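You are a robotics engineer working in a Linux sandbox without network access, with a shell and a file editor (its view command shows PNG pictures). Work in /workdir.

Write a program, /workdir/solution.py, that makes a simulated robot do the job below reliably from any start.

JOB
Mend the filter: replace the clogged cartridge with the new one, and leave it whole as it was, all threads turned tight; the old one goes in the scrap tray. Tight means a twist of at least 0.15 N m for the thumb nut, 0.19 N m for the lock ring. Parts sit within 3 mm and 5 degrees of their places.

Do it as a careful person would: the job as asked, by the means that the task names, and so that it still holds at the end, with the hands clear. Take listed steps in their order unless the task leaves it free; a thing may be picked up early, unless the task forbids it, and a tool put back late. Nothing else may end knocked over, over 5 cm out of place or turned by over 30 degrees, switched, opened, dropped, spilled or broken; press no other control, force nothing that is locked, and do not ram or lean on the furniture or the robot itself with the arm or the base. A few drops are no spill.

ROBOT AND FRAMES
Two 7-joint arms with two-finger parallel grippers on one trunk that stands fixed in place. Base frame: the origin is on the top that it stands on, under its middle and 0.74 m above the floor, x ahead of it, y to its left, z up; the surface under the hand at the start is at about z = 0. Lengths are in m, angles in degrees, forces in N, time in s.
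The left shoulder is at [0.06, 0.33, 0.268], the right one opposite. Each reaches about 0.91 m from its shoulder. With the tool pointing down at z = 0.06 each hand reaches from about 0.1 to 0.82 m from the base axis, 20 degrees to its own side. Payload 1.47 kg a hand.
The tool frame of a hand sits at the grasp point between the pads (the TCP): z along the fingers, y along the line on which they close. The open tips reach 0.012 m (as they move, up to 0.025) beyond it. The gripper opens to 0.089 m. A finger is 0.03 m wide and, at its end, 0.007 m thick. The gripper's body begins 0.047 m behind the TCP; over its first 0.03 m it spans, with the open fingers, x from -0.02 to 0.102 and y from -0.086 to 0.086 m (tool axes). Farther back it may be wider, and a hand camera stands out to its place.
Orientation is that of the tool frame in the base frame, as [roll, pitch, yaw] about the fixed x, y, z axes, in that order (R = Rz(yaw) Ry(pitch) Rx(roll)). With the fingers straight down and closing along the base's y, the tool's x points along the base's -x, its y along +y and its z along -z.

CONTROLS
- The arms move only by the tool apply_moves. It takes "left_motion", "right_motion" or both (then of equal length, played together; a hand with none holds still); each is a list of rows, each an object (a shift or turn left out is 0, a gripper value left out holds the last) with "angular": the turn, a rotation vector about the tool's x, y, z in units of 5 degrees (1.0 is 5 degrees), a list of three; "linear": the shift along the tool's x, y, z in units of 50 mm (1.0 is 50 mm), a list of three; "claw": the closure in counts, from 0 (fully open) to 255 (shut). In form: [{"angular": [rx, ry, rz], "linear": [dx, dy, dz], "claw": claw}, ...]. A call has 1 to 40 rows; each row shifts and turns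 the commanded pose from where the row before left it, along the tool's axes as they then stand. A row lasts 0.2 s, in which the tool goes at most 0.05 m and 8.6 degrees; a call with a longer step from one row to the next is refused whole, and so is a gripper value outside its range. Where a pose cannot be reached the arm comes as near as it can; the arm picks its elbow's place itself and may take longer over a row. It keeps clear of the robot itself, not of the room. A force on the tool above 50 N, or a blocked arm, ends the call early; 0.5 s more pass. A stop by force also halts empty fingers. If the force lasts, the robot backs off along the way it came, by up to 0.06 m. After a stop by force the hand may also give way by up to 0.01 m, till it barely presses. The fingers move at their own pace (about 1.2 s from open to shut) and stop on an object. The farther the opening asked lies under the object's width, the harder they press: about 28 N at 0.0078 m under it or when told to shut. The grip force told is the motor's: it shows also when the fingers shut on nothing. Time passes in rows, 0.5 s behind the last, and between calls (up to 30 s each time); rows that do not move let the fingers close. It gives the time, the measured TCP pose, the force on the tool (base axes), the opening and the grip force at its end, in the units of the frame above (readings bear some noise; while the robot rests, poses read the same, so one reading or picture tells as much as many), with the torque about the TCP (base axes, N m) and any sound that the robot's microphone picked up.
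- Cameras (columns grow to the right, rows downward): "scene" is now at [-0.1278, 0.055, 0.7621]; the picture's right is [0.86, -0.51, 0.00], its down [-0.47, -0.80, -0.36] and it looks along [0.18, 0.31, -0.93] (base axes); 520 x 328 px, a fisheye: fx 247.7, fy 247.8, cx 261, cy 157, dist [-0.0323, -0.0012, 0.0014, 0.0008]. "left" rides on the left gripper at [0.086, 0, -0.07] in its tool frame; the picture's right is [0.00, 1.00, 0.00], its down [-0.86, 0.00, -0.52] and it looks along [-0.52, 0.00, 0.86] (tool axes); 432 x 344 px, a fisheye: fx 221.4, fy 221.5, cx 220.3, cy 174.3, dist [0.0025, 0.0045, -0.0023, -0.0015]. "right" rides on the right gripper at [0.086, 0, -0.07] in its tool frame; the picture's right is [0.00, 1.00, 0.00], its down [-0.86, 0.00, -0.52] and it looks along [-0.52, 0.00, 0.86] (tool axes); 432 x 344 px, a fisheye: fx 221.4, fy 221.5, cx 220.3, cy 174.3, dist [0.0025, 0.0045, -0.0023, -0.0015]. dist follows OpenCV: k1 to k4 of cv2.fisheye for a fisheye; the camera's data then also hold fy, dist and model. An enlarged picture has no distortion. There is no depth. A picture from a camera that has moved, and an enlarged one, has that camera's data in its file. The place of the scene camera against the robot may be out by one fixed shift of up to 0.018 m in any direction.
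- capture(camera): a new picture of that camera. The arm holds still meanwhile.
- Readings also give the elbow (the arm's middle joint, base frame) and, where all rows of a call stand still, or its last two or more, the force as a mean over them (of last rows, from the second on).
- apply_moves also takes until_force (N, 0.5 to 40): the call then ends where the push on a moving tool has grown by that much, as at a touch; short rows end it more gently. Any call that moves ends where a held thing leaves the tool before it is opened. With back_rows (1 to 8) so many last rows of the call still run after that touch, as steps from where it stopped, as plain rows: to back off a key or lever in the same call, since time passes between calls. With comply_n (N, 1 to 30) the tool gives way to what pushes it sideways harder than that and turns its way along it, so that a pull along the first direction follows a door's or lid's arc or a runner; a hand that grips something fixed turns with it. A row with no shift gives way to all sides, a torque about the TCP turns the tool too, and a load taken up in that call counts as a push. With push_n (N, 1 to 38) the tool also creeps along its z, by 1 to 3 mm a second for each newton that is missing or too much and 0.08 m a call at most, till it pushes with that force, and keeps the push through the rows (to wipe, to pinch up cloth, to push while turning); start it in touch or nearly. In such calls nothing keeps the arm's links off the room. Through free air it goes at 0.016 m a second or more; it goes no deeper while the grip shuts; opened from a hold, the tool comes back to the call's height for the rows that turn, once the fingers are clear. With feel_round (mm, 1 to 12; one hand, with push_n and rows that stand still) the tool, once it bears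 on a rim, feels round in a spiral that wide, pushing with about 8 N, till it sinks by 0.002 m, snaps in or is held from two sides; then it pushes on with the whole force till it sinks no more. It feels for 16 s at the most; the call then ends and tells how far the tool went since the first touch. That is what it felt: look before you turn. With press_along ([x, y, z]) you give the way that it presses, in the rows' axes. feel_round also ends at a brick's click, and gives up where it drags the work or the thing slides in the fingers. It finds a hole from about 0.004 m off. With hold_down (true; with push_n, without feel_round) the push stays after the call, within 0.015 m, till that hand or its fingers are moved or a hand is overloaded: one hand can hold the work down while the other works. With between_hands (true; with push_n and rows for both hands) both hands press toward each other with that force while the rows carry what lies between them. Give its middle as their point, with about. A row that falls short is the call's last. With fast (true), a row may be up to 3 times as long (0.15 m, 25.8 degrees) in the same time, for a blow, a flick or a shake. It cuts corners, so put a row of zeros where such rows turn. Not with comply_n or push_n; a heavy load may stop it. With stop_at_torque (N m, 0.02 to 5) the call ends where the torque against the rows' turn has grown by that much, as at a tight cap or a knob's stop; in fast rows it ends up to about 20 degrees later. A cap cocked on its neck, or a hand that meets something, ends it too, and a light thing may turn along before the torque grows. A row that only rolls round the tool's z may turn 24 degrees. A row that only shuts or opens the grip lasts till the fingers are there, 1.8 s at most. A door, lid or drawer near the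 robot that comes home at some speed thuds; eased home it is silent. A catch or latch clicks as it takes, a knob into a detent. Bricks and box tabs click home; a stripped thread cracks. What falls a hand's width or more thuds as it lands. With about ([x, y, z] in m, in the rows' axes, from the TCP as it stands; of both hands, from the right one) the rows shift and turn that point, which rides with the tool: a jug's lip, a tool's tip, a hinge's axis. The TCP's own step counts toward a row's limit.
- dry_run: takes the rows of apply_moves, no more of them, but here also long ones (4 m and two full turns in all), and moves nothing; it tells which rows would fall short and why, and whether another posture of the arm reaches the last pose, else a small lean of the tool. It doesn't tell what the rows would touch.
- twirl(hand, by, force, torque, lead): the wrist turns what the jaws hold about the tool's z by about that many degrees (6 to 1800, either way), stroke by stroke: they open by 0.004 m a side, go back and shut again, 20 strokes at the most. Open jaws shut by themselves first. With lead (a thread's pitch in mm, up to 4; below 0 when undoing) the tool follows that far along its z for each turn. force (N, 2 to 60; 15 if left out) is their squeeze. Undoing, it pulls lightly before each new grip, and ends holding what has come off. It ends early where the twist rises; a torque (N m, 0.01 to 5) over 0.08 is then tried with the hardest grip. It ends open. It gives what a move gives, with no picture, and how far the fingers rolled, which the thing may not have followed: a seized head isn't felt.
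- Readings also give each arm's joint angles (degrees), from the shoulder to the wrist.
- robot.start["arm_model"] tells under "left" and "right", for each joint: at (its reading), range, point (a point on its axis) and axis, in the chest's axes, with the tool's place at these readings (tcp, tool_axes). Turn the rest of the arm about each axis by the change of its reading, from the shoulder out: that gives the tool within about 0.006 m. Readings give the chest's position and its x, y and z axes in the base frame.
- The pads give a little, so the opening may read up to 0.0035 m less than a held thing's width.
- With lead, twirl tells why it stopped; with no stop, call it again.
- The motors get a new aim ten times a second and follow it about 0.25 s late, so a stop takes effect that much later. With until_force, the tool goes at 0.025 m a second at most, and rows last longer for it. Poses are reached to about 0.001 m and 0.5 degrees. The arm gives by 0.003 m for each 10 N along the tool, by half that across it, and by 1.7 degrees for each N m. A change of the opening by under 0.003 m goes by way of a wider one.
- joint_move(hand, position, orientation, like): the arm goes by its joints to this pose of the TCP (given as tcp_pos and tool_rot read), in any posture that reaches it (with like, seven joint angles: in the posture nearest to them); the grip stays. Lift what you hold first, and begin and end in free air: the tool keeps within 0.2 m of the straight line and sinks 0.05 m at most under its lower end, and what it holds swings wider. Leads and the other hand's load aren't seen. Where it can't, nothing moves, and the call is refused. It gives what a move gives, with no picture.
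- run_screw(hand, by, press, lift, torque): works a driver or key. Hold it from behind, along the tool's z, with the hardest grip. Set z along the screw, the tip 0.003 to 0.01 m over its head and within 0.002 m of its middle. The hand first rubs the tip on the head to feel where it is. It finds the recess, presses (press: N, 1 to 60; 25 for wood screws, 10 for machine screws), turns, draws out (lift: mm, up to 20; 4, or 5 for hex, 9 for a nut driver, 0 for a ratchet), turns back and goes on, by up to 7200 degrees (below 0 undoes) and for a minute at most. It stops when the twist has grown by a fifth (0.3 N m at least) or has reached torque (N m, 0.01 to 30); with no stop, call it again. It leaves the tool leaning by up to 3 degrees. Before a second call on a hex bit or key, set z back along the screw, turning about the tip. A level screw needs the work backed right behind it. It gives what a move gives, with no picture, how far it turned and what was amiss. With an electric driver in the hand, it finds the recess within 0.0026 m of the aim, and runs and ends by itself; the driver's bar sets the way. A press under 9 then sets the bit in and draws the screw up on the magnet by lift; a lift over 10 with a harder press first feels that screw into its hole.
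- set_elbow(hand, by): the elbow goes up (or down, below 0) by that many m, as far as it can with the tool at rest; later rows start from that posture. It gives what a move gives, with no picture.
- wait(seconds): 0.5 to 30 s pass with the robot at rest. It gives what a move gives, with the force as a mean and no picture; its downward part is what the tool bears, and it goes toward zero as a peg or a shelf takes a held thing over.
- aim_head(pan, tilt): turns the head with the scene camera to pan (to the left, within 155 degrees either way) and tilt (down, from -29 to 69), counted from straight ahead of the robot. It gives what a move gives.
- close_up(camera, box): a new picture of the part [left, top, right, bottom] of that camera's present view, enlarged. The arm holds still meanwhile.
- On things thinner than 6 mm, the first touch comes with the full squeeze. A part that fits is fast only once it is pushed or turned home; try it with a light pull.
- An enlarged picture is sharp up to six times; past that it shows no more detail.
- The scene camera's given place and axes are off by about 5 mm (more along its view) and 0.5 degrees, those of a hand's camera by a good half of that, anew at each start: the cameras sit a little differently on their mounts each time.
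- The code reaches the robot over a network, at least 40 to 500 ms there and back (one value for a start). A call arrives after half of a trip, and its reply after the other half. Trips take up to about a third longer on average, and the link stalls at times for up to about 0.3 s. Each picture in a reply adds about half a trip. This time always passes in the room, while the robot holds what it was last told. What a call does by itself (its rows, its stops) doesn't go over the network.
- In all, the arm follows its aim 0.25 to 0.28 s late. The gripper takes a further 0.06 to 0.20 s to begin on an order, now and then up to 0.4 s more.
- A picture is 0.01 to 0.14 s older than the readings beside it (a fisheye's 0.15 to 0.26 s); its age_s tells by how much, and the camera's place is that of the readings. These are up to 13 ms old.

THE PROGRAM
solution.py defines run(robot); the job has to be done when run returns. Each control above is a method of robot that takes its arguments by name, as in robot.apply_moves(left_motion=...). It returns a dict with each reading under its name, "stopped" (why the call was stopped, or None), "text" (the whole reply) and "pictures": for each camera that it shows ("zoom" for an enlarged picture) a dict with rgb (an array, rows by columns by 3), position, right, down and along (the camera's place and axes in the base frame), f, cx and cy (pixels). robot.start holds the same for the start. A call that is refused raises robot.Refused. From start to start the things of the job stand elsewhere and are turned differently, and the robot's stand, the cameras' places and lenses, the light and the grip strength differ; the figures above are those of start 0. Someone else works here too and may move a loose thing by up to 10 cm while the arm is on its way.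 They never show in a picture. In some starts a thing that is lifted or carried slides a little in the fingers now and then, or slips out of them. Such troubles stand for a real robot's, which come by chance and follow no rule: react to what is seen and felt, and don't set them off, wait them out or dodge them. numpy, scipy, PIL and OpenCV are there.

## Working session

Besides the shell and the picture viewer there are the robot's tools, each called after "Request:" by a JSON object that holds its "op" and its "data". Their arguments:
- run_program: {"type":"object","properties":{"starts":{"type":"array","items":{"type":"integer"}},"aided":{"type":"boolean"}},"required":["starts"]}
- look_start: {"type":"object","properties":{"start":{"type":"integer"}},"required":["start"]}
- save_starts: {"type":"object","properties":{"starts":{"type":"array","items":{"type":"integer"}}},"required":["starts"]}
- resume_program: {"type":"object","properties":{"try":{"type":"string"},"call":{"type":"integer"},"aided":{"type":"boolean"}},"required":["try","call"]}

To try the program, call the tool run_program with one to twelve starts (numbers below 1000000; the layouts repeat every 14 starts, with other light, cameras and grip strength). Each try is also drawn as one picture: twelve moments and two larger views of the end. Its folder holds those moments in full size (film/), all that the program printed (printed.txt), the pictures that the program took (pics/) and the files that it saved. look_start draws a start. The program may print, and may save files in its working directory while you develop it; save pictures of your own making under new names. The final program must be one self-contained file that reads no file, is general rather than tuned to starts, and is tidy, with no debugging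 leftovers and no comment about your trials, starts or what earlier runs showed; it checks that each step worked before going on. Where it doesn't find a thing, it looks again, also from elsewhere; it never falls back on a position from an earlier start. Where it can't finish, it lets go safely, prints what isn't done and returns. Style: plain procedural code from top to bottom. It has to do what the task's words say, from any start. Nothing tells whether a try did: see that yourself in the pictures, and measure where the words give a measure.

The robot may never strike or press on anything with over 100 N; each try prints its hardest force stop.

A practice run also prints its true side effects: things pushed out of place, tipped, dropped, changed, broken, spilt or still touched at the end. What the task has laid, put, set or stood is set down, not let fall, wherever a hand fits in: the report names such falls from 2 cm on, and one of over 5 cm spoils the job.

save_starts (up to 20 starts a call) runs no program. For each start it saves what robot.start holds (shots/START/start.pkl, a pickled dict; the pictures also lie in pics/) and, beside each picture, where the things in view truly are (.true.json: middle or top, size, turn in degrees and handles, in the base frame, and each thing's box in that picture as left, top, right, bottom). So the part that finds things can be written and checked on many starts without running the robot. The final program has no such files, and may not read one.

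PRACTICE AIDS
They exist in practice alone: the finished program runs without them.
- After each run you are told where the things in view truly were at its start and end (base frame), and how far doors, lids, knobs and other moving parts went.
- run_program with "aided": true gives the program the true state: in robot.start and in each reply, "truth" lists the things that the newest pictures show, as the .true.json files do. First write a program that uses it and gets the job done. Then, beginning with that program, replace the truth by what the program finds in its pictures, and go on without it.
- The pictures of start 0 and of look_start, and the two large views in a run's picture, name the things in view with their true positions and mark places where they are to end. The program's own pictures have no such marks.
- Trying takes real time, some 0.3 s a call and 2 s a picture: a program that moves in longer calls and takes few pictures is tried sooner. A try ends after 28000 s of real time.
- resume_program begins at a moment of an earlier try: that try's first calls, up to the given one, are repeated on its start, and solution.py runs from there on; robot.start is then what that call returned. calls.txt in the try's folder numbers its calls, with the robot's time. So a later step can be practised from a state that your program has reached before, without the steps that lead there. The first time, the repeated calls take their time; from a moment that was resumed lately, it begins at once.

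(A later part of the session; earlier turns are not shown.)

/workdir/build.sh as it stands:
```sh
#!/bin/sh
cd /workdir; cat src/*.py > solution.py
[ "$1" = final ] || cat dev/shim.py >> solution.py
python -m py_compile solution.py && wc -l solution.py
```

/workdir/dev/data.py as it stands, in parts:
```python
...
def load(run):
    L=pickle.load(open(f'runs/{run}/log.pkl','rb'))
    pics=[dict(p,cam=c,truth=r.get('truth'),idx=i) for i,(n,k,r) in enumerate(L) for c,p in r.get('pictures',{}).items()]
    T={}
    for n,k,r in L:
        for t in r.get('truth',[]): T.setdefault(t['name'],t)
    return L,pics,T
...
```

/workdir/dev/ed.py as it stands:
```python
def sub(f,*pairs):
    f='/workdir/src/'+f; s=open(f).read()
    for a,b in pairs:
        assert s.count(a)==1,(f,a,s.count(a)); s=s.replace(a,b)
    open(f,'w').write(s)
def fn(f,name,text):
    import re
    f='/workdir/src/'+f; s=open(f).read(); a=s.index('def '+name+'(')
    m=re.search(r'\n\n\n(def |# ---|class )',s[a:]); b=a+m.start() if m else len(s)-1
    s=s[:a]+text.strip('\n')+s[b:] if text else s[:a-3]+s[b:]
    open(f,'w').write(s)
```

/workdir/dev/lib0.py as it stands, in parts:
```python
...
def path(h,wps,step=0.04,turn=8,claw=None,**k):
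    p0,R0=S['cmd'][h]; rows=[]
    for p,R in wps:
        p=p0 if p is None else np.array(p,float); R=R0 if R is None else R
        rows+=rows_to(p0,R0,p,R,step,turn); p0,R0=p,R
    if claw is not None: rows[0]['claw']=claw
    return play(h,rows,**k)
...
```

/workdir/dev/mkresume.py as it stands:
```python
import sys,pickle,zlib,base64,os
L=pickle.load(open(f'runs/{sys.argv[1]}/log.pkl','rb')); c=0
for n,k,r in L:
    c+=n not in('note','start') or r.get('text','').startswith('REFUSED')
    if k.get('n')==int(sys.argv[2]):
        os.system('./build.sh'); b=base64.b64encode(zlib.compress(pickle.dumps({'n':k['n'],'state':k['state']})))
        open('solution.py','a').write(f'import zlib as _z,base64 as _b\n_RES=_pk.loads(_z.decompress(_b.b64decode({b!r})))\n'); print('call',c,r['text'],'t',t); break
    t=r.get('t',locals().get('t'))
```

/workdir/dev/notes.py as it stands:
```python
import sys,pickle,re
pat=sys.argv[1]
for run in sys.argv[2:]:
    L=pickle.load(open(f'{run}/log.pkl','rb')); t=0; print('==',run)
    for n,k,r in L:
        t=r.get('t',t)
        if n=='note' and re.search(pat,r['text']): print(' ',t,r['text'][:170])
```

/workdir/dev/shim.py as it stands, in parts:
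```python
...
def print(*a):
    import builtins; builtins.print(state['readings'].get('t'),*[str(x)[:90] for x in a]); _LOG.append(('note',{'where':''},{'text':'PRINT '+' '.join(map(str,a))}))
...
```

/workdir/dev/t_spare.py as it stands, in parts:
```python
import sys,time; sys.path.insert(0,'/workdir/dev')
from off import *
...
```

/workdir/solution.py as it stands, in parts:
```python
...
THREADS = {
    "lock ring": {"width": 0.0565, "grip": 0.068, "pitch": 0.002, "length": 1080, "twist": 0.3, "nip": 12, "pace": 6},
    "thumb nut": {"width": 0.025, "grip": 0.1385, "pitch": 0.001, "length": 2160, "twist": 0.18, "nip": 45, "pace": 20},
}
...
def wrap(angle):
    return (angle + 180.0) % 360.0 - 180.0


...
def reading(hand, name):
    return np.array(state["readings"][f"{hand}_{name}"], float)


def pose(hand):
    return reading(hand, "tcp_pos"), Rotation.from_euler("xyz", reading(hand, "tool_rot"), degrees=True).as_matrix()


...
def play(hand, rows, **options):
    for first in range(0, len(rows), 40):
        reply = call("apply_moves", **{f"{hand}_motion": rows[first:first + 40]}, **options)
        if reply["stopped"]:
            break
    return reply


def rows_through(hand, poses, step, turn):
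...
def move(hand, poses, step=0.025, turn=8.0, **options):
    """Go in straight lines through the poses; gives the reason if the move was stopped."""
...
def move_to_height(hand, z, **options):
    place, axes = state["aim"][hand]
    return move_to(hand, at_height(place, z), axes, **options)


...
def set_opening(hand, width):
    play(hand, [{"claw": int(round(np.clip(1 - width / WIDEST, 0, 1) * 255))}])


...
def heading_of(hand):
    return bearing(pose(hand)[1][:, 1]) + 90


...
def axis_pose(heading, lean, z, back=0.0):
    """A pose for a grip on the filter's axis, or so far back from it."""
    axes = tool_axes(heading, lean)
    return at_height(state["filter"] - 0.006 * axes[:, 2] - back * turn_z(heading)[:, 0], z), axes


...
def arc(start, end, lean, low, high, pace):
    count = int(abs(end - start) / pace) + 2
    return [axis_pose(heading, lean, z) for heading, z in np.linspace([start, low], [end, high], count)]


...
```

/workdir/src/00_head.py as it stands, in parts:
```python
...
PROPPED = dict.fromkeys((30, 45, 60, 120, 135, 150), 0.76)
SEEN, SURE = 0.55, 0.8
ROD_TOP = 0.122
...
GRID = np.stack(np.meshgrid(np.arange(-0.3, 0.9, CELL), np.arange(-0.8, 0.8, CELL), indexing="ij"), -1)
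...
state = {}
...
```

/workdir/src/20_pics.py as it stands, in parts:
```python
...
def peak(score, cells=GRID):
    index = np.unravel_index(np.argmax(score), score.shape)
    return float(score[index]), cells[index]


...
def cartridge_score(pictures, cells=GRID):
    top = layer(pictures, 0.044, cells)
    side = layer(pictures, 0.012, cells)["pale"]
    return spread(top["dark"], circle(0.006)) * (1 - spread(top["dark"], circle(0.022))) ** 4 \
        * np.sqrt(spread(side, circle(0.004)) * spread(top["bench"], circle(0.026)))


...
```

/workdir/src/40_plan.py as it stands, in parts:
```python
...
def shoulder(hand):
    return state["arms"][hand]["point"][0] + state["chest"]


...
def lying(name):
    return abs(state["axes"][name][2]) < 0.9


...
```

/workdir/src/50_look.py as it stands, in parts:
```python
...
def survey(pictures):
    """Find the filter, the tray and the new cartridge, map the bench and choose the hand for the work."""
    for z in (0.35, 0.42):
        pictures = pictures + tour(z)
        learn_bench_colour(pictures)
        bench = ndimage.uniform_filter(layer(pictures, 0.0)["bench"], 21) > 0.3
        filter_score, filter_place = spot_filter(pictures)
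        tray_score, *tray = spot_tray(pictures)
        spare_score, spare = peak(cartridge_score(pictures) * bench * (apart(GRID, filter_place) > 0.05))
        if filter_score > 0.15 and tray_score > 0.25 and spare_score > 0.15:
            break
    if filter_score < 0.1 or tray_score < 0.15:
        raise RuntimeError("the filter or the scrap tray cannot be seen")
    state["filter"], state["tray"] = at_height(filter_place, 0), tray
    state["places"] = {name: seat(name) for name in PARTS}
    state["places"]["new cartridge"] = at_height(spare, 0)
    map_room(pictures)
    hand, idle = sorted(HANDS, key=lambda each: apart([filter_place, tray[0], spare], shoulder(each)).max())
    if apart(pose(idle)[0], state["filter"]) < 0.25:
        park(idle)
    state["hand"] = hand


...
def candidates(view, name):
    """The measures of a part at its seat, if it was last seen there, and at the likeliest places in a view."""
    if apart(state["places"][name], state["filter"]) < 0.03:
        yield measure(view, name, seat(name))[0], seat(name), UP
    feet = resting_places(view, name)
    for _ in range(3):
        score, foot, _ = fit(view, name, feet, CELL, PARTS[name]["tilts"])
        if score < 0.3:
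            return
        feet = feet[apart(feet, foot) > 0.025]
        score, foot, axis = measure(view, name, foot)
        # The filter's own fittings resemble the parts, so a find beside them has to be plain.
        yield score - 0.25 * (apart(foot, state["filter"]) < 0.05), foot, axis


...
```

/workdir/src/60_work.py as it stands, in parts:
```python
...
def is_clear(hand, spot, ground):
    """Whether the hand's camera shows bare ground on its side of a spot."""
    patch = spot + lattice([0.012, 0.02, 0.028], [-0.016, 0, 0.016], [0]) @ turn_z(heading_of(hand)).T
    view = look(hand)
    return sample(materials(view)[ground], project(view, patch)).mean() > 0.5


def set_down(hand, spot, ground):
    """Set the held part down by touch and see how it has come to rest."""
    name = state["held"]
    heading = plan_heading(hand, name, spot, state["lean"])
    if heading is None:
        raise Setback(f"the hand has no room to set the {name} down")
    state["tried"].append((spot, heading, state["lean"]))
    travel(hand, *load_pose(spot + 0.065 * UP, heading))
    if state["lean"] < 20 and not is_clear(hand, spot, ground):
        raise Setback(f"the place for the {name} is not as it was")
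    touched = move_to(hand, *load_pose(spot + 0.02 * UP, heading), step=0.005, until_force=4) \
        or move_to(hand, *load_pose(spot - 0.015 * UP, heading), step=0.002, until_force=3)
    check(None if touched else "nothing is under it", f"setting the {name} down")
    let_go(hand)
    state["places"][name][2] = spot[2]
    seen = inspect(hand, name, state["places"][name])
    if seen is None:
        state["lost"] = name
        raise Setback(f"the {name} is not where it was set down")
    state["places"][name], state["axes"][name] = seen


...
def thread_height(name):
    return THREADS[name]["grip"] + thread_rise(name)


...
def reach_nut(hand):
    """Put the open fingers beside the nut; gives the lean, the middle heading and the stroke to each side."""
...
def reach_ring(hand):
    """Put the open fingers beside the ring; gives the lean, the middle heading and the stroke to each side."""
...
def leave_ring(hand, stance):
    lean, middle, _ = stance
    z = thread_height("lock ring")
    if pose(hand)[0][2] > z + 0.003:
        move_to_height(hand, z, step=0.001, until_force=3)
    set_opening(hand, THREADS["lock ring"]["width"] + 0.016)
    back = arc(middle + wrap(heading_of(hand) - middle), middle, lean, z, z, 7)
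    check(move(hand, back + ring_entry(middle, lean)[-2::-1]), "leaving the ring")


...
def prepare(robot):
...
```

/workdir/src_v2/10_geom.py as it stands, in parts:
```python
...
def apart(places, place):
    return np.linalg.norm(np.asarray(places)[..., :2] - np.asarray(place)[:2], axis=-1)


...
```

View /workdir/pics/m.png

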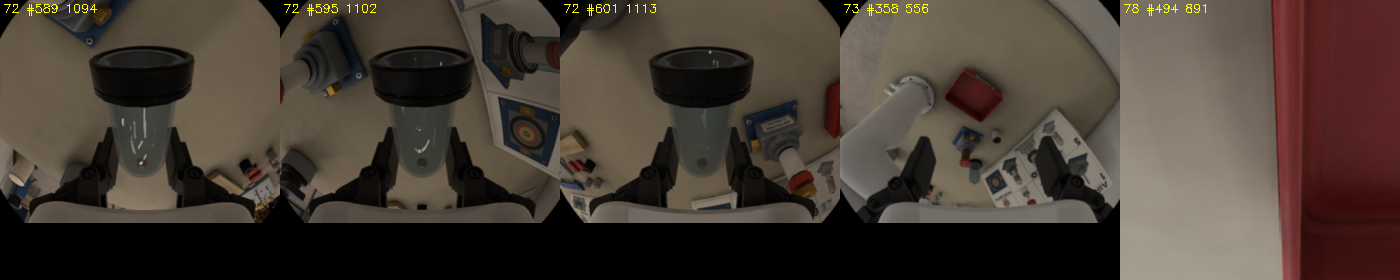

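```bash
cd /workdir && python - <<'EOF'
import sys; sys.path.insert(0,'/workdir/dev')
from ed import *
sub('00_head.py',('SEEN, SURE = 0.55, 0.8','SEEN, SURE = 0.6, 0.8'))
sub('50_look.py',
('''        spare_score, spare = peak(cartridge_score(pictures) * bench * (apart(GRID, filter_place) > 0.05))
        if filter_score > 0.15 and tray_score > 0.25 and spare_score > 0.15:''',
'''        distance = apart(GRID, filter_place)
        spare_score, spare = peak(cartridge_score(pictures) * bench * (distance > 0.05) / (1 + (distance / 0.3) ** 4))
        if filter_score > 0.15 and tray_score > 0.25 and spare_score > 0.15:'''),
('apart([filter_place, tray[0], spare], shoulder(each))','apart([filter_place, tray[0]], shoulder(each))'),
('''        # The filter's own fittings resemble the parts, so a find beside them has to be plain.
        yield score - 0.25 * (apart(foot, state["filter"]) < 0.05), foot, axis
''','''        # The filter's fittings resemble the parts, and the tray's rim the disc, so a find beside them has to be plain.
        doubtful = apart(foot, state["filter"]) < 0.05 or (name == "baffle disc" and apart(foot, state["tray"][0]) < 0.1)
        yield score - 0.25 * doubtful, foot, axis
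'''))
sub('60_work.py',('if state["lean"] < 20 and not is_clear(hand, spot, ground):','if state["lean"] < 20 and not lying(name) and not is_clear(hand, spot, ground):'))
EOF
./build.sh
```

```text
1560 solution.py
```

Request:
{"op": "run_program", "data": {"starts": [95,85,89,93,94,97,88], "aided": true}}

```text
start 95: the program ran to its end; ended at 1136 s after 666 calls; force stops 0; side effects: none; picture: runs/027_start95/film.png
truly, at the start (base frame, m): cartridge middle [0.086, 0.048, 0.022], turned -67.0 degrees; baffle disc middle [0.168, -0.012, 0.106], turned -135.0 degrees; filter bowl middle [0.168, -0.012, 0.104], turned -135.0 degrees; thumb nut middle [0.168, -0.012, 0.118], turned -135.0 degrees; lock ring middle [0.168, -0.012, 0.053], turned -135.0 degrees; clogged cartridge middle [0.168, -0.012, 0.079], turned -135.0 degrees; scrap tray top [0.243, 0.253, 0.004], turned -106.0 degrees; filter leaflet middle [0.388, -0.059, 0.133], turned -144.0 degrees; scrap tray middle [0.243, 0.253, 0.018], turned -106.0 degrees
truly, at the end (base frame, m): cartridge middle [0.168, -0.012, 0.079], turned 142.0 degrees; baffle disc middle [0.167, -0.012, 0.106], turned -136.0 degrees; filter bowl middle [0.167, -0.012, 0.104], turned -135.0 degrees; thumb nut middle [0.168, -0.012, 0.118], turned -150.0 degrees; lock ring middle [0.168, -0.012, 0.052], turned -144.0 degrees; clogged cartridge middle [0.248, 0.248, 0.026], turned -76.0 degrees; scrap tray top [0.243, 0.253, 0.004], turned -106.0 degrees; scrap tray middle [0.243, 0.253, 0.018], turned -106.0 degrees; filter leaflet middle [0.388, -0.059, 0.133], turned -144.0 degrees
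1135.7 The filter is mended.

start 85: the program ran to its end; ended at 1405 s after 766 calls; force stops 0; side effects: none; picture: runs/027_start85/film.png
truly, at the start (base frame, m): cartridge middle [0.205, 0.36, 0.022], turned 71.0 degrees; baffle disc middle [0.277, 0.26, 0.106], turned -90.0 degrees; filter bowl middle [0.277, 0.26, 0.104], turned -90.0 degrees; thumb nut middle [0.277, 0.26, 0.118], turned -90.0 degrees; lock ring middle [0.277, 0.26, 0.053], turned -90.0 degrees; clogged cartridge middle [0.277, 0.26, 0.079], turned -90.0 degrees; scrap tray top [0.147, 0.494, 0.004], turned -103.0 degrees; filter leaflet middle [0.458, 0.377, 0.133], turned -79.0 degrees; round locating stop middle [0.259, -0.16, 0.014], turned -90.0 degrees; spacer sleeve middle [0.329, -0.205, 0.016], turned -90.0 degrees; scrap tray middle [0.147, 0.494, 0.018], turned -103.0 degrees; rest pad middle [0.261, -0.219, 0.006], turned -90.0 degrees
truly, at the end (base frame, m): cartridge middle [0.277, 0.26, 0.079], turned 71.0 degrees; baffle disc middle [0.277, 0.259, 0.106], turned -82.0 degrees; filter bowl middle [0.277, 0.26, 0.104], turned -92.0 degrees; thumb nut middle [0.277, 0.26, 0.118], turned 49.0 degrees; lock ring middle [0.277, 0.26, 0.052], turned -137.0 degrees; clogged cartridge middle [0.148, 0.488, 0.026], turned -56.0 degrees; scrap tray top [0.147, 0.494, 0.004], turned -103.0 degrees; filter leaflet middle [0.458, 0.377, 0.133], turned -79.0 degrees; spacer sleeve middle [0.329, -0.265, 0.016], turned -90.0 degrees; rest pad middle [0.261, -0.277, 0.006], turned -90.0 degrees; spacer sleeve middle [0.329, -0.205, 0.016], turned -90.0 degrees; rest pad middle [0.261, -0.219, 0.006], turned -90.0 degrees; round locating stop middle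 [0.259, -0.16, 0.014], turned -90.0 degrees; pine rail blank middle [0.184, -0.203, 0.01], turned -90.0 degrees; scrap tray middle [0.147, 0.494, 0.018], turned -103.0 degrees; jig leaflet middle [0.556, -0.495, 0.133], turned -90.0 degrees
1404.9 The filter is mended.

start 89: the program ran to its end; ended at 1157 s after 704 calls; force stops 0; side effects: none; picture: runs/027_start89/film.png
truly, at the start (base frame, m): cartridge middle [0.101, 0.19, 0.022], turned -37.0 degrees; baffle disc middle [0.277, 0.16, 0.106], turned -90.0 degrees; filter bowl middle [0.277, 0.16, 0.104], turned -90.0 degrees; thumb nut middle [0.277, 0.16, 0.118], turned -90.0 degrees; lock ring middle [0.277, 0.16, 0.053], turned -90.0 degrees; clogged cartridge middle [0.277, 0.16, 0.079], turned -90.0 degrees; scrap tray top [0.292, 0.319, 0.004], turned 158.0 degrees; scrap tray middle [0.292, 0.319, 0.018], turned 158.0 degrees; filter leaflet middle [0.541, 0.184, 0.133], turned -76.0 degrees
truly, at the end (base frame, m): cartridge middle [0.277, 0.159, 0.079], turned -21.0 degrees; baffle disc middle [0.277, 0.159, 0.106], turned -89.0 degrees; filter bowl middle [0.277, 0.159, 0.104], turned -89.0 degrees; thumb nut middle [0.277, 0.16, 0.118], turned 47.0 degrees; lock ring middle [0.277, 0.16, 0.052], turned -137.0 degrees; clogged cartridge middle [0.292, 0.325, 0.026], turned -90.0 degrees; scrap tray top [0.292, 0.319, 0.004], turned 158.0 degrees; spacer sleeve middle [0.329, -0.305, 0.016], turned -90.0 degrees; round locating stop middle [0.259, -0.26, 0.014], turned -90.0 degrees; scrap tray middle [0.292, 0.319, 0.018], turned 158.0 degrees; spacer sleeve middle [0.329, -0.365, 0.016], turned -90.0 degrees; rest pad middle [0.261, -0.319, 0.006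], turned -90.0 degrees; rest pad middle [0.261, -0.377, 0.006], turned -90.0 degrees; pine rail blank middle [0.184, -0.303, 0.01], turned -90.0 degrees; filter leaflet middle [0.541, 0.184, 0.133], turned -76.0 degrees
1156.8 The filter is mended.

start 93: the program ran to its end; ended at 1249 s after 685 calls; force stops 0; side effects: none; picture: runs/027_start93/film.png
truly, at the start (base frame, m): cartridge middle [0.276, 0.045, 0.022], turned 34.0 degrees; baffle disc middle [0.277, 0.16, 0.106], turned -90.0 degrees; filter bowl middle [0.277, 0.16, 0.104], turned -90.0 degrees; thumb nut middle [0.277, 0.16, 0.118], turned -90.0 degrees; lock ring middle [0.277, 0.16, 0.053], turned -90.0 degrees; clogged cartridge middle [0.277, 0.16, 0.079], turned -90.0 degrees; scrap tray top [0.219, 0.358, 0.004], turned -150.0 degrees; filter leaflet middle [0.531, 0.101, 0.133], turned -79.0 degrees
truly, at the end (base frame, m): cartridge middle [0.277, 0.159, 0.079], turned 33.0 degrees; baffle disc middle [0.277, 0.159, 0.106], turned -90.0 degrees; filter bowl middle [0.277, 0.16, 0.104], turned -90.0 degrees; thumb nut middle [0.277, 0.16, 0.118], turned 21.0 degrees; lock ring middle [0.277, 0.16, 0.052], turned -113.0 degrees; clogged cartridge middle [0.221, 0.367, 0.026], turned -63.0 degrees; scrap tray top [0.219, 0.358, 0.004], turned -150.0 degrees; spacer sleeve middle [0.329, -0.305, 0.016], turned -90.0 degrees; round locating stop middle [0.259, -0.26, 0.014], turned -90.0 degrees; spacer sleeve middle [0.329, -0.365, 0.016], turned -90.0 degrees; rest pad middle [0.261, -0.319, 0.006], turned -90.0 degrees; scrap tray middle [0.219, 0.358, 0.018], turned -150.0 degrees; rest pad middle [0.261, -0.377, 0.006], turned -90.0 degrees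; pine rail blank middle [0.184, -0.303, 0.01], turned -90.0 degrees; filter leaflet middle [0.531, 0.101, 0.133], turned -79.0 degrees
572.5 Trying again: the old cartridge slipped out of the fingers.
1249.4 The filter is mended.

start 94: the program ran to its end; ended at 1171 s after 611 calls; force stops 1, the hardest at 50 N; side effects: none; picture: runs/027_start94/film.png
truly, at the start (base frame, m): cartridge middle [0.161, 0.01, 0.022], turned 179.0 degrees; baffle disc middle [0.238, 0.059, 0.106], turned -135.0 degrees; filter bowl middle [0.238, 0.059, 0.104], turned -135.0 degrees; thumb nut middle [0.238, 0.059, 0.118], turned -135.0 degrees; lock ring middle [0.238, 0.059, 0.053], turned -135.0 degrees; clogged cartridge middle [0.238, 0.059, 0.079], turned -135.0 degrees; scrap tray top [0.2, 0.208, 0.004], turned 100.0 degrees; filter leaflet middle [0.469, -0.079, 0.133], turned -132.0 degrees; scrap tray middle [0.2, 0.208, 0.018], turned 100.0 degrees
truly, at the end (base frame, m): cartridge middle [0.238, 0.059, 0.079], turned 179.0 degrees; baffle disc middle [0.238, 0.058, 0.106], turned -150.0 degrees; filter bowl middle [0.238, 0.058, 0.104], turned -137.0 degrees; thumb nut middle [0.238, 0.059, 0.118], turned 0.0 degrees; lock ring middle [0.238, 0.059, 0.052], turned -158.0 degrees; clogged cartridge middle [0.196, 0.208, 0.026], turned -90.0 degrees; scrap tray top [0.2, 0.208, 0.004], turned 100.0 degrees; scrap tray middle [0.2, 0.208, 0.018], turned 100.0 degrees; filter leaflet middle [0.469, -0.079, 0.133], turned -132.0 degrees
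1170.9 The filter is mended.

start 97: the program ran to its end; ended at 1297 s after 702 calls; force stops 0; side effects: none; picture: runs/027_start97/film.png
truly, at the start (base frame, m): cartridge middle [0.208, 0.223, 0.022], turned 69.0 degrees; baffle disc middle [0.277, 0.16, 0.106], turned -90.0 degrees; filter bowl middle [0.277, 0.16, 0.104], turned -90.0 degrees; thumb nut middle [0.277, 0.16, 0.118], turned -90.0 degrees; lock ring middle [0.277, 0.16, 0.053], turned -90.0 degrees; clogged cartridge middle [0.277, 0.16, 0.079], turned -90.0 degrees; scrap tray top [0.324, 0.302, 0.004], turned 118.0 degrees; scrap tray middle [0.324, 0.302, 0.018], turned 118.0 degrees; filter leaflet middle [0.555, 0.086, 0.133], turned -88.0 degrees
truly, at the end (base frame, m): cartridge middle [0.277, 0.16, 0.079], turned 54.0 degrees; baffle disc middle [0.277, 0.16, 0.106], turned -89.0 degrees; filter bowl middle [0.277, 0.159, 0.104], turned -90.0 degrees; thumb nut middle [0.277, 0.16, 0.118], turned 46.0 degrees; lock ring middle [0.277, 0.16, 0.052], turned -145.0 degrees; clogged cartridge middle [0.325, 0.308, 0.026], turned -135.0 degrees; scrap tray top [0.324, 0.302, 0.004], turned 118.0 degrees; spacer sleeve middle [0.329, -0.305, 0.016], turned -90.0 degrees; round locating stop middle [0.259, -0.26, 0.014], turned -90.0 degrees; scrap tray middle [0.324, 0.302, 0.018], turned 118.0 degrees; spacer sleeve middle [0.329, -0.365, 0.016], turned -90.0 degrees; rest pad middle [0.261, -0.319, 0.006], turned -90.0 degrees; rest pad middle [0.261, -0.377, 0.006], turned -90.0 degrees; pine rail blank middle [0.184, -0.303, 0.01], turned -90.0 degrees; filter leaflet middle [0.555, 0.086, 0.133], turned -88.0 degrees
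1296.5 The filter is mended.

start 88: the program ran to its end; ended at 1332 s after 702 calls; force stops 0; side effects: none; picture: runs/027_start88/film.png
truly, at the start (base frame, m): cartridge middle [0.27, 0.149, 0.022], turned -174.0 degrees; baffle disc middle [0.277, 0.26, 0.106], turned -90.0 degrees; filter bowl middle [0.277, 0.26, 0.104], turned -90.0 degrees; thumb nut middle [0.277, 0.26, 0.118], turned -90.0 degrees; lock ring middle [0.277, 0.26, 0.053], turned -90.0 degrees; clogged cartridge middle [0.277, 0.26, 0.079], turned -90.0 degrees; scrap tray top [0.182, 0.441, 0.004], turned -68.0 degrees; filter leaflet middle [0.503, 0.229, 0.133], turned -103.0 degrees; round locating stop middle [0.259, -0.16, 0.014], turned -90.0 degrees; scrap tray middle [0.182, 0.441, 0.018], turned -68.0 degrees; spacer sleeve middle [0.329, -0.205, 0.016], turned -90.0 degrees
truly, at the end (base frame, m): cartridge middle [0.278, 0.26, 0.079], turned -175.0 degrees; baffle disc middle [0.277, 0.26, 0.106], turned -88.0 degrees; filter bowl middle [0.277, 0.259, 0.104], turned -89.0 degrees; thumb nut middle [0.277, 0.26, 0.118], turned 40.0 degrees; lock ring middle [0.277, 0.26, 0.052], turned -140.0 degrees; clogged cartridge middle [0.18, 0.44, 0.026], turned -30.0 degrees; scrap tray top [0.182, 0.441, 0.004], turned -68.0 degrees; spacer sleeve middle [0.329, -0.265, 0.016], turned -90.0 degrees; rest pad middle [0.261, -0.277, 0.006], turned -90.0 degrees; filter leaflet middle [0.503, 0.229, 0.133], turned -103.0 degrees; spacer sleeve middle [0.329, -0.205, 0.016], turned -90.0 degrees; rest pad middle [0.261, -0.219, 0.006], turned -90.0 degrees; round locating stop middle [0.259, -0.16, 0.014], turned -90.0 degrees; pine rail blank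 middle [0.184, -0.203, 0.01], turned -90.0 degrees; scrap tray middle [0.182, 0.441, 0.018], turned -68.0 degrees; jig leaflet middle [0.555, -0.495, 0.133], turned -90.0 degrees
1331.5 The filter is mended.
```

```bash
cd /workdir; cp -r src src_v3; python dev/trace.py 027_start94 0 2000 | grep STOP | grep -v -E "touch|torque" | cut -c1-250; python dev/events.py runs/027_* | cut -c1-170; python dev/notes.py 'ROOM -|ROOM 0.00|REFUSED' runs/027_*
```

```text
135 274 /leave_ring/move_to_height/move_to p240.2,63.9,76.2 y-110 F-0,-2,0 Tz0.01 w56.8 STOP row 5: the force on the tool passed its limit at 50 N (the readings are from after the sto
368 712 slip_on p238.5,59.2,126.5 y66 F-0,-0,1 Tz0.00 w31.6 STOP row 5: it sank and bears again, or is held from two sides
== runs/027_start85
   1404.9 The filter is mended.
== runs/027_start88
   1331.5 The filter is mended.
== runs/027_start89
   692.5 c427 SLIDE thumb nut [-0.2  0.1  2.3] tilt 1 z0.187 in/slip_on/travel/move_to_height/move_to
   1156.8 The filter is mended.
== runs/027_start93
   571.2 c319 FELL clogged cartridge [0.278 0.159 0.175] -> [0.277 0.16  0.195] tilt 0 e/set_down/travel/move_to_height/move_to
   572.5 c320 MOVED clogged cartridge [0.277 0.16  0.195] -> [0.277 0.16  0.079] tilt 0 tridge/set_down/travel/check/set_opening
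   572.5 Trying again: the old cartridge slipped out of the fingers.
   632.1 c349 SLIDE clogged cartridge [ 1.7 -0.3  1.5] tilt 2 z0.193 /set_down/travel/move_joints/move_joints
   1249.4 The filter is mended.
== runs/027_start94
   1170.9 The filter is mended.
== runs/027_start95
   1135.7 The filter is mended.
== runs/027_start97
   1296.5 The filter is mended.
== runs/027_start85
== runs/027_start88
== runs/027_start89
== runs/027_start93
== runs/027_start94
== runs/027_start95
== runs/027_start97
```

```bash
cd /workdir && python dev/trace.py 027_start94 250 300 J "lock ring" | cut -c1-260; python - <<'EOF'
import pickle
L=pickle.load(open('/workdir/runs/027_start94/log.pkl','rb'))
for n,k,r in L:
    if 271<r.get('t',0)<275: print(n,k,r['text'][:900])
EOF
```

```text
124 250 rk_ring/unscrew/stroke/set_opening p239.5,62.1,73.6 y-110 F-1,-1,1 Tz0.02 w67.6 J20,-4,7,163,83,56,-155 [lock r [0.238, 0.059, 0.058] y104.0 t0]
125 253 work_ring/unscrew/stroke p242.9,58.2,72.8 y170 F0,-0,1 Tz0.02 w67.6 J27,28,13,117,19,86,-159
126 254 work_ring/unscrew/stroke p242.3,57.9,73.8 y170 F-0,1,-0 Tz-0.03 w67.6 J27,27,13,118,19,86,-159
127 256 rk_ring/unscrew/stroke/set_opening p242.3,58.0,73.9 y170 F0,-0,0 Tz-0.03 w56.4 J27,27,13,118,19,86,-159
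128 259 work_ring/unscrew/stroke p239.9,62.8,74.3 y-110 F0,-6,2 Tz-0.02 w56.4 J17,-4,10,162,82,56,-154 [lock r [0.238, 0.059, 0.059] y-176.0 t0]
129 261 rk_ring/unscrew/stroke/set_opening p239.8,62.8,74.2 y-110 F-0,0,0 Tz0.03 w67.6 J17,-4,10,162,82,56,-154
130 264 work_ring/unscrew/stroke p242.2,59.4,72.9 y170 F-0,-1,0 Tz0.01 w67.6 J24,27,16,118,18,85,-159
131 265 work_ring/unscrew/stroke p242.2,57.5,72.8 y170 F0,0,0 Tz-0.01 w67.6 J24,27,16,118,19,85,-159
132 267 rk_ring/unscrew/stroke/set_opening p242.5,58.2,73.7 y170 F0,-0,-0 Tz0.01 w56.8 J24,27,16,118,18,85,-158
133 270 work_ring/unscrew/stroke p239.8,63.1,74.0 y-110 F-1,-4,0 Tz0.00 w56.8 J14,-4,13,163,82,56,-154 [lock r [0.238, 0.059, 0.059] y-96.0 t0]
134 272 rew/is_free/move_to_height/move_to p240.2,64.5,78.7 y-110 F-0,-1,-1 Tz0.02 w56.8 J14,-5,13,163,81,56,-153 [lock r [0.239, 0.061, 0.063] y-96.0 t0]
135 274 /leave_ring/move_to_height/move_to p240.2,63.9,76.2 y-110 F-0,-2,0 Tz0.01 w56.8 J14,-4,13,163,82,56,-154 STOP row 5: the force on the tool passed its limit at 50 N (the readings are from after the sto [lock r [0.239, 0.061, 0.061] y-93.0 t1]
136 275 work_ring/leave_ring/set_opening p240.3,63.9,76.2 y-110 F0,0,-0 Tz0.00 w72.8 J14,-4,13,163,82,56,-154 [lock r [0.238, 0.059, 0.059] y-95.0 t0]
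137 279 work_ring/leave_ring p297.8,94.1,190.1 y-150 F-0,1,0 Tz0.02 w72.8 J9,4,9,129,37,90,-146
138 281 et_aside/take/approach/set_opening p298.3,93.9,190.3 y-150 F0,-0,1 Tz-0.02 w61.9 J9,4,9,128,37,91,-146
139 282 oach/travel/move_to_height/move_to p297.5,94.3,229.4 y-150 F0,0,0 Tz0.00 w61.9 J9,0,9,126,37,96,-143
140 284 ach/travel/move_joints/move_joints p257.1,90.4,209.1 y-146 F-0,-0,-1 Tz-0.03 w61.9 J33,-14,4,135,19,81,-118
141 285 ach/travel/move_joints/move_joints p237.4,59.1,229.5 y-150 F0,-0,0 Tz0.03 w61.9 J56,-29,0,144,0,65,-93
142 287 aside/take/approach/travel/move_to p238.2,59.6,204.9 y-150 F0,0,0 Tz-0.01 w61.9 J56,-28,1,147,0,61,-93
     measure bowl guess [0.2376 0.059  0.052 ] -> [0.2376 0.059  0.052 ] axis 0.88 [0. 0. 1.] [0.2376 0.059  0.    ] shift [-0.0032  0.0001  0.0018]
146 293 set_aside/take/settle/move_to p238.2,59.0,125.3 y-150 F0,1,-1 Tz-0.03 w61.9 J56,-19,1,155,0,44,-93
147 294 set_aside/take/settle/move_to p238.2,59.0,125.5 y-150 F0,-0,0 Tz-0.01 w61.9 J56,-19,1,155,0,44,-93
148 295 set_aside/take/settle/move_to p238.1,58.6,124.4 y-150 F-1,-1,0 Tz0.00 w61.9 J56,-19,1,155,0,44,-93
149 296 set_aside/take/settle/move_to p238.1,58.9,125.5 y-150 F-1,0,0 Tz-0.01 w61.9 J56,-19,1,155,0,44,-93
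150 298 set_aside/take/set_opening p237.6,59.2,125.6 y-150 F-0,1,0 Tz0.00 w40.7 J56,-19,1,155,0,45,-93
apply_moves {'left_motion': [{'linear': [0.013643351218386855, -9.194282100046595e-06, -0.00957270394270589], 'angular': [0.0, 0.0, 0.0]}, {'linear': [0.013643351218386855, -9.194282100046595e-06, -0.00957270394270589], 'angular': [0.0, 0.0, 0.0]}, {'linear': [0.013643351218386855, -9.194282100046595e-06, -0.00957270394270589], 'angular': [0.0, 0.0, 0.0]}, {'linear': [0.013643351218386855, -9.194282100046595e-06, -0.00957270394270589], 'angular': [0.0, 0.0, 0.0]}, {'linear': [0.013643351218386855, -9.194282100046595e-06, -0.00957270394270589], 'angular': [0.0, 0.0, 0.0]}, {'linear': [0.013643351218386855, -9.194282100046595e-06, -0.00957270394270589], 'angular': [0.0, 0.0, 0.0]}], 'until_force': 7, 'where': 'take_off_bowl/work_ring/unscrew/is_free/move_to_height/move_to/move/play'} t: 272.3
left_tcp_pos: [0.2402, 0.0645, 0.0787]
left_tool_rot: [-180.0, -54.7, -110.0]
left_ft_force: [-0.3, -0.7, -0.9]
left_wrist_torque: [0.01, 0.0, 0.02]
left_gripper_width: 0.0568
left_gripper_force: 26.3
left_joint angles: [13.9, -5.2, 12.6, 162.9, 81.2, 56.4, -153.1]
left_elbow: [0.0804, 0.3114, 0.5643]
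right_tcp_pos: [0.2801, -0.3006, 0.3504]
right_tool_rot: [179.9, -0.2, 109.7]
right_ft_force: [0.0, 0.5, 0.4]
right_wrist_torque: [0.02, 0.0, 0.04]
right_gripper_width: 0.0889
right_gripper_force: 0.1
right_joint angles: [8.1, -50.0, -0.4, 136.1, -0.1, 93.8, -101.8]
right_elbow: [-0.1284, -0.357, 0.4956]
left joints allow a turn about the tool's z of: [20.0, -320.0]
chest position: [-0.0001, 0.0, 0.2681]
chest axes: [[1.0, 0.0, 0.0], [0.0, 1.0, 0.0], [0.0, 0.0, 1.0]]
head pan, tilt: [44.9, 61.9]
apply_moves {'left_motion': [{'linear': [-0.013812520174966708, 4.202689486574858e-06, 0.009739960072648848], 'angular': [0.0, 0.0, 0.0]}, {'linear': [-0.013812520174966708, 4.202689486574858e-06, 0.009739960072648848], 'angular': [0.0, 0.0, 0.0]}, {'linear': [-0.013812520174966708, 4.202689486574858e-06, 0.009739960072648848], 'angular': [0.0, 0.0, 0.0]}, {'linear': [-0.013812520174966708, 4.202689486574858e-06, 0.009739960072648848], 'angular': [0.0, 0.0, 0.0]}, {'linear': [-0.013812520174966708, 4.202689486574858e-06, 0.009739960072648848], 'angular': [0.0, 0.0, 0.0]}, {'linear': [-0.013812520174966708, 4.202689486574858e-06, 0.009739960072648848], 'angular': [0.0, 0.0, 0.0]}], 'until_force': 3, 'where': 'take_off_bowl/work_ring/leave_ring/move_to_height/move_to/move/play'} t: 274.0
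left_tcp_pos: [0.2402, 0.0639, 0.0762]
left_tool_rot: [-180.0, -54.8, -110.1]
left_ft_force: [-0.2, -2.3, 0.1]
left_wrist_torque: [-0.06, 0.02, 0.01]
left_gripper_width: 0.0568
left_gripper_force: 26.9
left_joint angles: [13.9, -4.4, 12.6, 162.7, 81.6, 56.2, -153.8]
left_elbow: [0.0837, 0.3102, 0.5619]
right_tcp_pos: [0.2801, -0.3005, 0.3504]
right_tool_rot: [179.9, -0.2, 109.7]
right_ft_force: [0.6, 0.3, -0.4]
right_wrist_torque: [0.01, -0.02, -0.02]
right_gripper_width: 0.0889
right_gripper_force: 0.1
right_joint angles: [8.1, -50.0, -0.4, 136.1, -0.1, 93.8, -101.8]
right_elbow: [-0.1284, -0.357, 0.4956]
left joints allow a turn about the tool's z of: [20.0, -320.0]
chest position: [-0.0001, 0.0, 0.2681]
chest axes: [[1.0, 0.0, 0.0], [0.0, 1.0, 0.0], [0.0, 0.0, 1.0]]
head pan, tilt: [44.9, 61.9]
stops so far: 1, the hardest at 50 N
stopped in row 5 (left hand): the force on th
```

```bash
cd /workdir && python - <<'EOF'
import sys; sys.path.insert(0,'/workdir/dev')
from ed import *
sub('60_work.py',('''    if pose(hand)[0][2] > z + 0.003:
        move_to_height(hand, z, step=0.001, until_force=3)
''',''))
EOF
cat > dev/e14.py <<'EOF'

def _probe(hand,name,stance,way):
    lean,middle,half=stance; z=thread_height(name)
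    move(hand,[axis_pose(middle,lean,z)]); set_opening(hand,0); o=[]
    for a in np.arange(0,16.1,1.0):
        play(hand,rows_through(hand,[axis_pose(middle+way*a,lean,z)],.02,.6)+[{}]*6); state['aim'][hand]=axis_pose(middle+way*a,lean,z)
        r=state['readings']; y=[x['yaw'] for x in r.get('truth',[]) if x['name']==name]
        o.append(f"{a:.0f}:{reading(hand,'wrist_torque')[2]:.2f}/{y[0] if y else 0:.0f}")
    import builtins; builtins.print(name,way,'grip',reading(hand,'gripper_force'),' '.join(o)); set_opening(hand,THREADS[name]['width']+.012)
def run(robot):
    prepare(robot); h='left'
    name='thumb nut' if _RES['n']==11 else 'lock ring'
    st=reach_nut(h) if _RES['n']==11 else reach_ring(h)
    _probe(h,name,st,1)
EOF
python dev/trace.py 027_start94 880 935 "thumb nut" | cut -c1-200 | tail -22; python dev/mkresume.py 027_start94 11; cat dev/e14.py >> solution.py
```

```text
474 898 screw_down/stroke/set_opening p238.3,58.8,138.5 y20 F-0,-1,0 Tz0.00 w24.8
475 900 screw_down/stroke p237.7,58.5,138.3 y8 F0,-1,1 Tz-0.16 w24.8 STOP row 4: the torque grew by the amount asked [thumb  [0.238, 0.059, 0.118] y8.0 t0]
476 902 screw_down/stroke/set_opening p237.7,58.6,138.2 y9 F-0,0,-0 Tz0.01 w35.9
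477 903 screw_down/stroke p237.8,58.5,138.8 y21 F0,-0,-0 Tz0.00 w35.9
478 904 screw_down/stroke p237.6,58.7,138.4 y21 F0,1,-0 Tz-0.03 w35.9
479 905 screw_down/stroke/set_opening p238.3,58.7,138.8 y21 F2,-2,-0 Tz-0.05 w24.5
480 907 screw_down/stroke p238.3,58.9,138.8 y16 F0,0,1 Tz-0.09 w24.8 STOP row 3: the torque grew by the amount asked
481 908 screw_down/stroke/set_opening p238.2,58.9,138.7 y16 F-0,-1,1 Tz-0.01 w35.5
482 910 screw_down/stroke p237.6,59.4,138.8 y-34 F0,0,0 Tz-0.01 w35.5
483 911 screw_down/stroke p238.1,58.9,138.5 y-34 F-0,0,1 Tz-0.02 w35.5
484 912 screw_down/stroke/set_opening p238.0,58.9,138.5 y-34 F-1,-1,0 Tz-0.06 w24.6
485 916 screw_down/stroke p238.0,59.1,138.4 y-79 F3,2,-0 Tz0.16 w24.3 [thumb  [0.238, 0.059, 0.118] y0.0 t0]
486 918 set_opening p237.4,58.3,139.5 y-79 F-0,-0,-1 Tz0.02 w42.7
487 919 move_to p237.8,58.0,176.5 y-79 F-0,-1,-1 Tz-0.02 w42.7
     measure thumb nut guess [0.2378 0.0589 0.111 ] -> [0.2379 0.059  0.111 ] axis 1.10 [0. 0. 1.] [0.2378 0.0589 0.    ] shift [-0.0044  0.0004  0.0018]
     STEP 11 put_in ['bowl']
491 924 fetch/take/approach/set_opening p237.8,58.0,176.1 y-80 F-1,-0,1 Tz0.04 w61.6
492 925 ach/travel/move_joints/move_joints p348.4,128.6,176.6 y-79 F0,1,-1 Tz0.00 w61.6
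493 927 fetch/take/approach/travel/move_to p348.3,128.2,152.4 y-80 F0,-0,-0 Tz-0.02 w61.6
     measure bowl guess [0.3482 0.1281 0.    ] -> [0.348  0.1298 0.    ] axis 0.98 [0. 0. 1.] [0.2378 0.0589 0.    ] shift [-0.0044  0.0004  0.0018]
497 933 fetch/take/move_to p347.6,130.2,72.0 y-79 F-0,1,0 Tz0.02 w61.6
498 935 fetch/take/set_opening p347.6,130.1,72.3 y-79 F0,-1,1 Tz0.01 w42.1
1558 solution.py
call 490 STEP 11 put_in ['bowl'] t 920.4
```

Request:
{"op": "resume_program", "data": {"try": "027_start94", "call": 490, "aided": true}}

```text
start 94: the program ran to its end; ended at 974 s after 26 calls; force stops 1, the hardest at 50 N; side effects: none; picture: runs/028_start94/film.png
truly, at the start (base frame, m): cartridge middle [0.161, 0.01, 0.022], turned 179.0 degrees; baffle disc middle [0.238, 0.059, 0.106], turned -135.0 degrees; filter bowl middle [0.238, 0.059, 0.104], turned -135.0 degrees; thumb nut middle [0.238, 0.059, 0.118], turned -135.0 degrees; lock ring middle [0.238, 0.059, 0.053], turned -135.0 degrees; clogged cartridge middle [0.238, 0.059, 0.079], turned -135.0 degrees; scrap tray top [0.2, 0.208, 0.004], turned 100.0 degrees; filter leaflet middle [0.469, -0.079, 0.133], turned -132.0 degrees; scrap tray middle [0.2, 0.208, 0.018], turned 100.0 degrees
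truly, at the end (base frame, m): cartridge middle [0.238, 0.059, 0.079], turned 179.0 degrees; baffle disc middle [0.238, 0.058, 0.106], turned -150.0 degrees; filter bowl middle [0.349, 0.129, 0.052], turned -107.0 degrees; thumb nut middle [0.238, 0.059, 0.118], turned 12.0 degrees; lock ring middle [0.349, 0.129, 0.009], turned -73.0 degrees; clogged cartridge middle [0.196, 0.208, 0.026], turned -90.0 degrees; scrap tray top [0.2, 0.208, 0.004], turned 100.0 degrees; scrap tray middle [0.2, 0.208, 0.018], turned 100.0 degrees; filter leaflet middle [0.469, -0.079, 0.133], turned -132.0 degrees; round locating stop middle [-0.071, -0.226, 0.014], turned -135.0 degrees
thumb nut 1 grip 27.9 0:-0.01/0 1:-0.02/1 2:0.00/1 3:-0.01/1 4:-0.04/2 5:-0.07/2 6:-0.07/3 7:-0.07/4 8:0.01/5 9:-0.10/6 10:0.01/7 11:0.00/8 12:-0.07/9 13:-0.05/9 14:-0.05/10 15:-0.02/11 16:-0.02/12
```

```bash
cd /workdir && cat > dev/e14.py <<'EOF'

import builtins
def _probe(hand,name,stance,angles,still=0):
    lean,middle,half=stance; z=thread_height(name); set_opening(hand,THREADS[name]['width']+.012)
    move(hand,arc(middle+wrap(heading_of(hand)-middle),middle+angles[0],lean,z,z,6)); move(hand,[axis_pose(middle+angles[0],lean,z)]); set_opening(hand,0); o=[]
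    for a in angles:
        play(hand,rows_through(hand,[axis_pose(middle+a,lean,z)],.02,3)+[{}]*still); state['aim'][hand]=axis_pose(middle+a,lean,z)
        r=state['readings']; y=[x['yaw'] for x in r.get('truth',[]) if x['name']==name]
        o.append(f"{a:.0f}:{reading(hand,'wrist_torque')[2]*100:.0f}/{y[0] if y else 0:.0f}")
    builtins.print(name,' '.join(o)); set_opening(hand,THREADS[name]['width']+.012)
def run(robot):
    prepare(robot); h='left'
    name='thumb nut' if _RES['n'] in(4,11) else 'lock ring'
    st=reach_nut(h) if name=='thumb nut' else reach_ring(h)
    _probe(h,name,st,np.arange(-30,30,2.))
    _probe(h,name,st,np.arange(40,-60,-2.))
    _probe(h,name,st,np.arange(-30,30,2.))
EOF
python dev/mkresume.py 027_start94 4; cat dev/e14.py >> solution.py
```

```text
1558 solution.py
call 172 STEP 4 undo_nut [] t 342.9
```

Request:
{"op": "resume_program", "data": {"try": "027_start94", "call": 172, "aided": true}}

```text
start 94: the program ran to its end; ended at 484 s after 133 calls; force stops 1, the hardest at 50 N; side effects: none; picture: runs/029_start94/film.png
truly, at the start (base frame, m): cartridge middle [0.161, 0.01, 0.022], turned 179.0 degrees; baffle disc middle [0.238, 0.059, 0.106], turned -135.0 degrees; filter bowl middle [0.238, 0.059, 0.104], turned -135.0 degrees; thumb nut middle [0.238, 0.059, 0.118], turned -135.0 degrees; lock ring middle [0.238, 0.059, 0.053], turned -135.0 degrees; clogged cartridge middle [0.238, 0.059, 0.079], turned -135.0 degrees; scrap tray top [0.2, 0.208, 0.004], turned 100.0 degrees; filter leaflet middle [0.469, -0.079, 0.133], turned -132.0 degrees; scrap tray middle [0.2, 0.208, 0.018], turned 100.0 degrees
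truly, at the end (base frame, m): cartridge middle [0.161, 0.01, 0.022], turned 179.0 degrees; baffle disc middle [0.238, 0.059, 0.106], turned -135.0 degrees; filter bowl middle [0.349, 0.129, 0.052], turned -107.0 degrees; thumb nut middle [0.238, 0.059, 0.119], turned -92.0 degrees; lock ring middle [0.349, 0.129, 0.009], turned -73.0 degrees; clogged cartridge middle [0.238, 0.059, 0.079], turned -135.0 degrees; scrap tray top [0.2, 0.208, 0.004], turned 100.0 degrees; scrap tray middle [0.2, 0.208, 0.018], turned 100.0 degrees; filter leaflet middle [0.469, -0.079, 0.133], turned -132.0 degrees; round locating stop middle [-0.071, -0.226, 0.014], turned -135.0 degrees
thumb nut -30:4/-135 -28:-3/-134 -26:-5/-131 -24:-6/-129 -22:-10/-127 -20:-8/-126 -18:-2/-124 -16:-6/-121 -14:-3/-120 -12:-7/-118 -10:-4/-115 -8:-5/-113 -6:3/-111 -4:-3/-110 -2:-3/-107 0:-1/-106 2:4/-104 4:2/-102 6:-1/-100 8:0/-98 10:0/-96 12:-2/-94 14:-4/-92 16:-5/-90 18:-2/-88 20:1/-86 22:-3/-84 24:0/-83 26:-4/-80 28:-2/-78
thumb nut 40:-1/-78 38:4/-81 36:2/-83 34:1/-84 32:1/-86 30:4/-88 28:2/-90 26:1/-92 24:0/-94 22:-2/-96 20:0/-98 18:2/-100 16:-1/-102 14:0/-104 12:6/-106 10:3/-108 8:5/-110 6:5/-112 4:2/-114 2:3/-116 0:0/-118 -2:-1/-120 -4:6/-121 -6:4/-123 -8:3/-124 -10:7/-126 -12:-1/-128 -14:8/-129 -16:7/-131 -18:8/-133 -20:6/-135 -22:10/-135 -24:11/-136 -26:12/-138 -28:15/-139 -30:20/-141 -32:15/-142 -34:18/-143 -36:18/-145 -38:21/-146 -40:20/-147 -42:20/-147 -44:20/-148 -46:19/-148 -48:14/-148 -50:15/-148 -52:10/-148 -54:14/-148 -56:17/-149 -58:23/-149
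thumb nut -30:4/-149 -28:-19/-148 -26:-18/-146 -24:-20/-144 -22:-12/-142 -20:-15/-140 -18:-8/-138 -16:-10/-136 -14:-7/-134 -12:-1/-132 -10:-7/-130 -8:-8/-128 -6:-3/-126 -4:-9/-124 -2:-9/-122 0:-4/-120 2:-1/-118 4:-3/-116 6:-1/-114 8:-7/-112 10:-3/-110 12:-5/-108 14:-4/-106 16:-1/-104 18:-5/-102 20:-2/-100 22:-2/-98 24:-1/-96 26:-4/-94 28:-2/-92
```

```bash
cd /workdir && python dev/mkresume.py 027_start94 11; cat dev/e14.py >> solution.py;  python dev/trace.py 027_start94 860 900 "thumb nut" | cut -c1-200 | tail -22
```

```text
1558 solution.py
call 490 STEP 11 put_in ['bowl'] t 920.4
457 862 screw_down/stroke p237.3,58.1,139.7 y20 F-1,0,-0 Tz-0.01 w35.6 [thumb  [0.238, 0.059, 0.12] y121.0 t0]
458 863 screw_down/stroke p237.3,58.1,139.5 y20 F-1,0,0 Tz-0.03 w35.6
459 865 screw_down/stroke/set_opening p237.2,58.3,139.5 y20 F0,1,-0 Tz0.00 w24.5
460 867 screw_down/stroke p238.7,59.3,139.0 y-134 F5,0,0 Tz0.01 w24.5 [thumb  [0.238, 0.059, 0.119] y-34.0 t0]
461 869 screw_down/stroke/set_opening p238.7,59.3,139.0 y-134 F-0,0,-1 Tz0.02 w35.3
462 871 screw_down/stroke p237.9,58.9,139.5 y21 F0,1,-0 Tz0.01 w35.3
463 872 screw_down/stroke p237.8,59.0,139.3 y20 F1,-0,1 Tz0.01 w35.3
464 874 screw_down/stroke/set_opening p237.9,58.4,139.4 y20 F0,-1,-0 Tz-0.09 w24.8
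465 876 screw_down/stroke p238.5,58.7,139.0 y-134 F3,-2,1 Tz0.02 w24.8 [thumb  [0.238, 0.059, 0.119] y172.0 t0]
466 878 screw_down/stroke/set_opening p237.7,59.7,138.3 y-134 F0,1,-0 Tz-0.01 w35.6 [thumb  [0.238, 0.059, 0.119] y171.0 t0]
467 880 screw_down/stroke p237.1,59.3,139.5 y21 F0,0,1 Tz0.02 w35.6
468 881 screw_down/stroke p237.9,58.7,139.5 y20 F0,0,-0 Tz-0.01 w35.6
469 882 screw_down/stroke/set_opening p238.0,58.6,139.5 y20 F-0,-0,-0 Tz-0.03 w24.9
470 891 screw_down/stroke p238.4,59.0,139.1 y-134 F2,2,2 Tz0.11 w24.9 [thumb  [0.238, 0.059, 0.118] y17.0 t0]
471 893 screw_down/stroke/set_opening p238.4,59.0,139.0 y-134 F1,-0,0 Tz0.00 w35.6 [thumb  [0.238, 0.059, 0.118] y16.0 t0]
472 896 screw_down/stroke p238.1,59.0,138.4 y20 F-0,0,-0 Tz-0.01 w35.6
473 897 screw_down/stroke p238.2,59.0,138.4 y20 F-0,-1,0 Tz-0.01 w35.6
474 898 screw_down/stroke/set_opening p238.3,58.8,138.5 y20 F-0,-1,0 Tz0.00 w24.8
```

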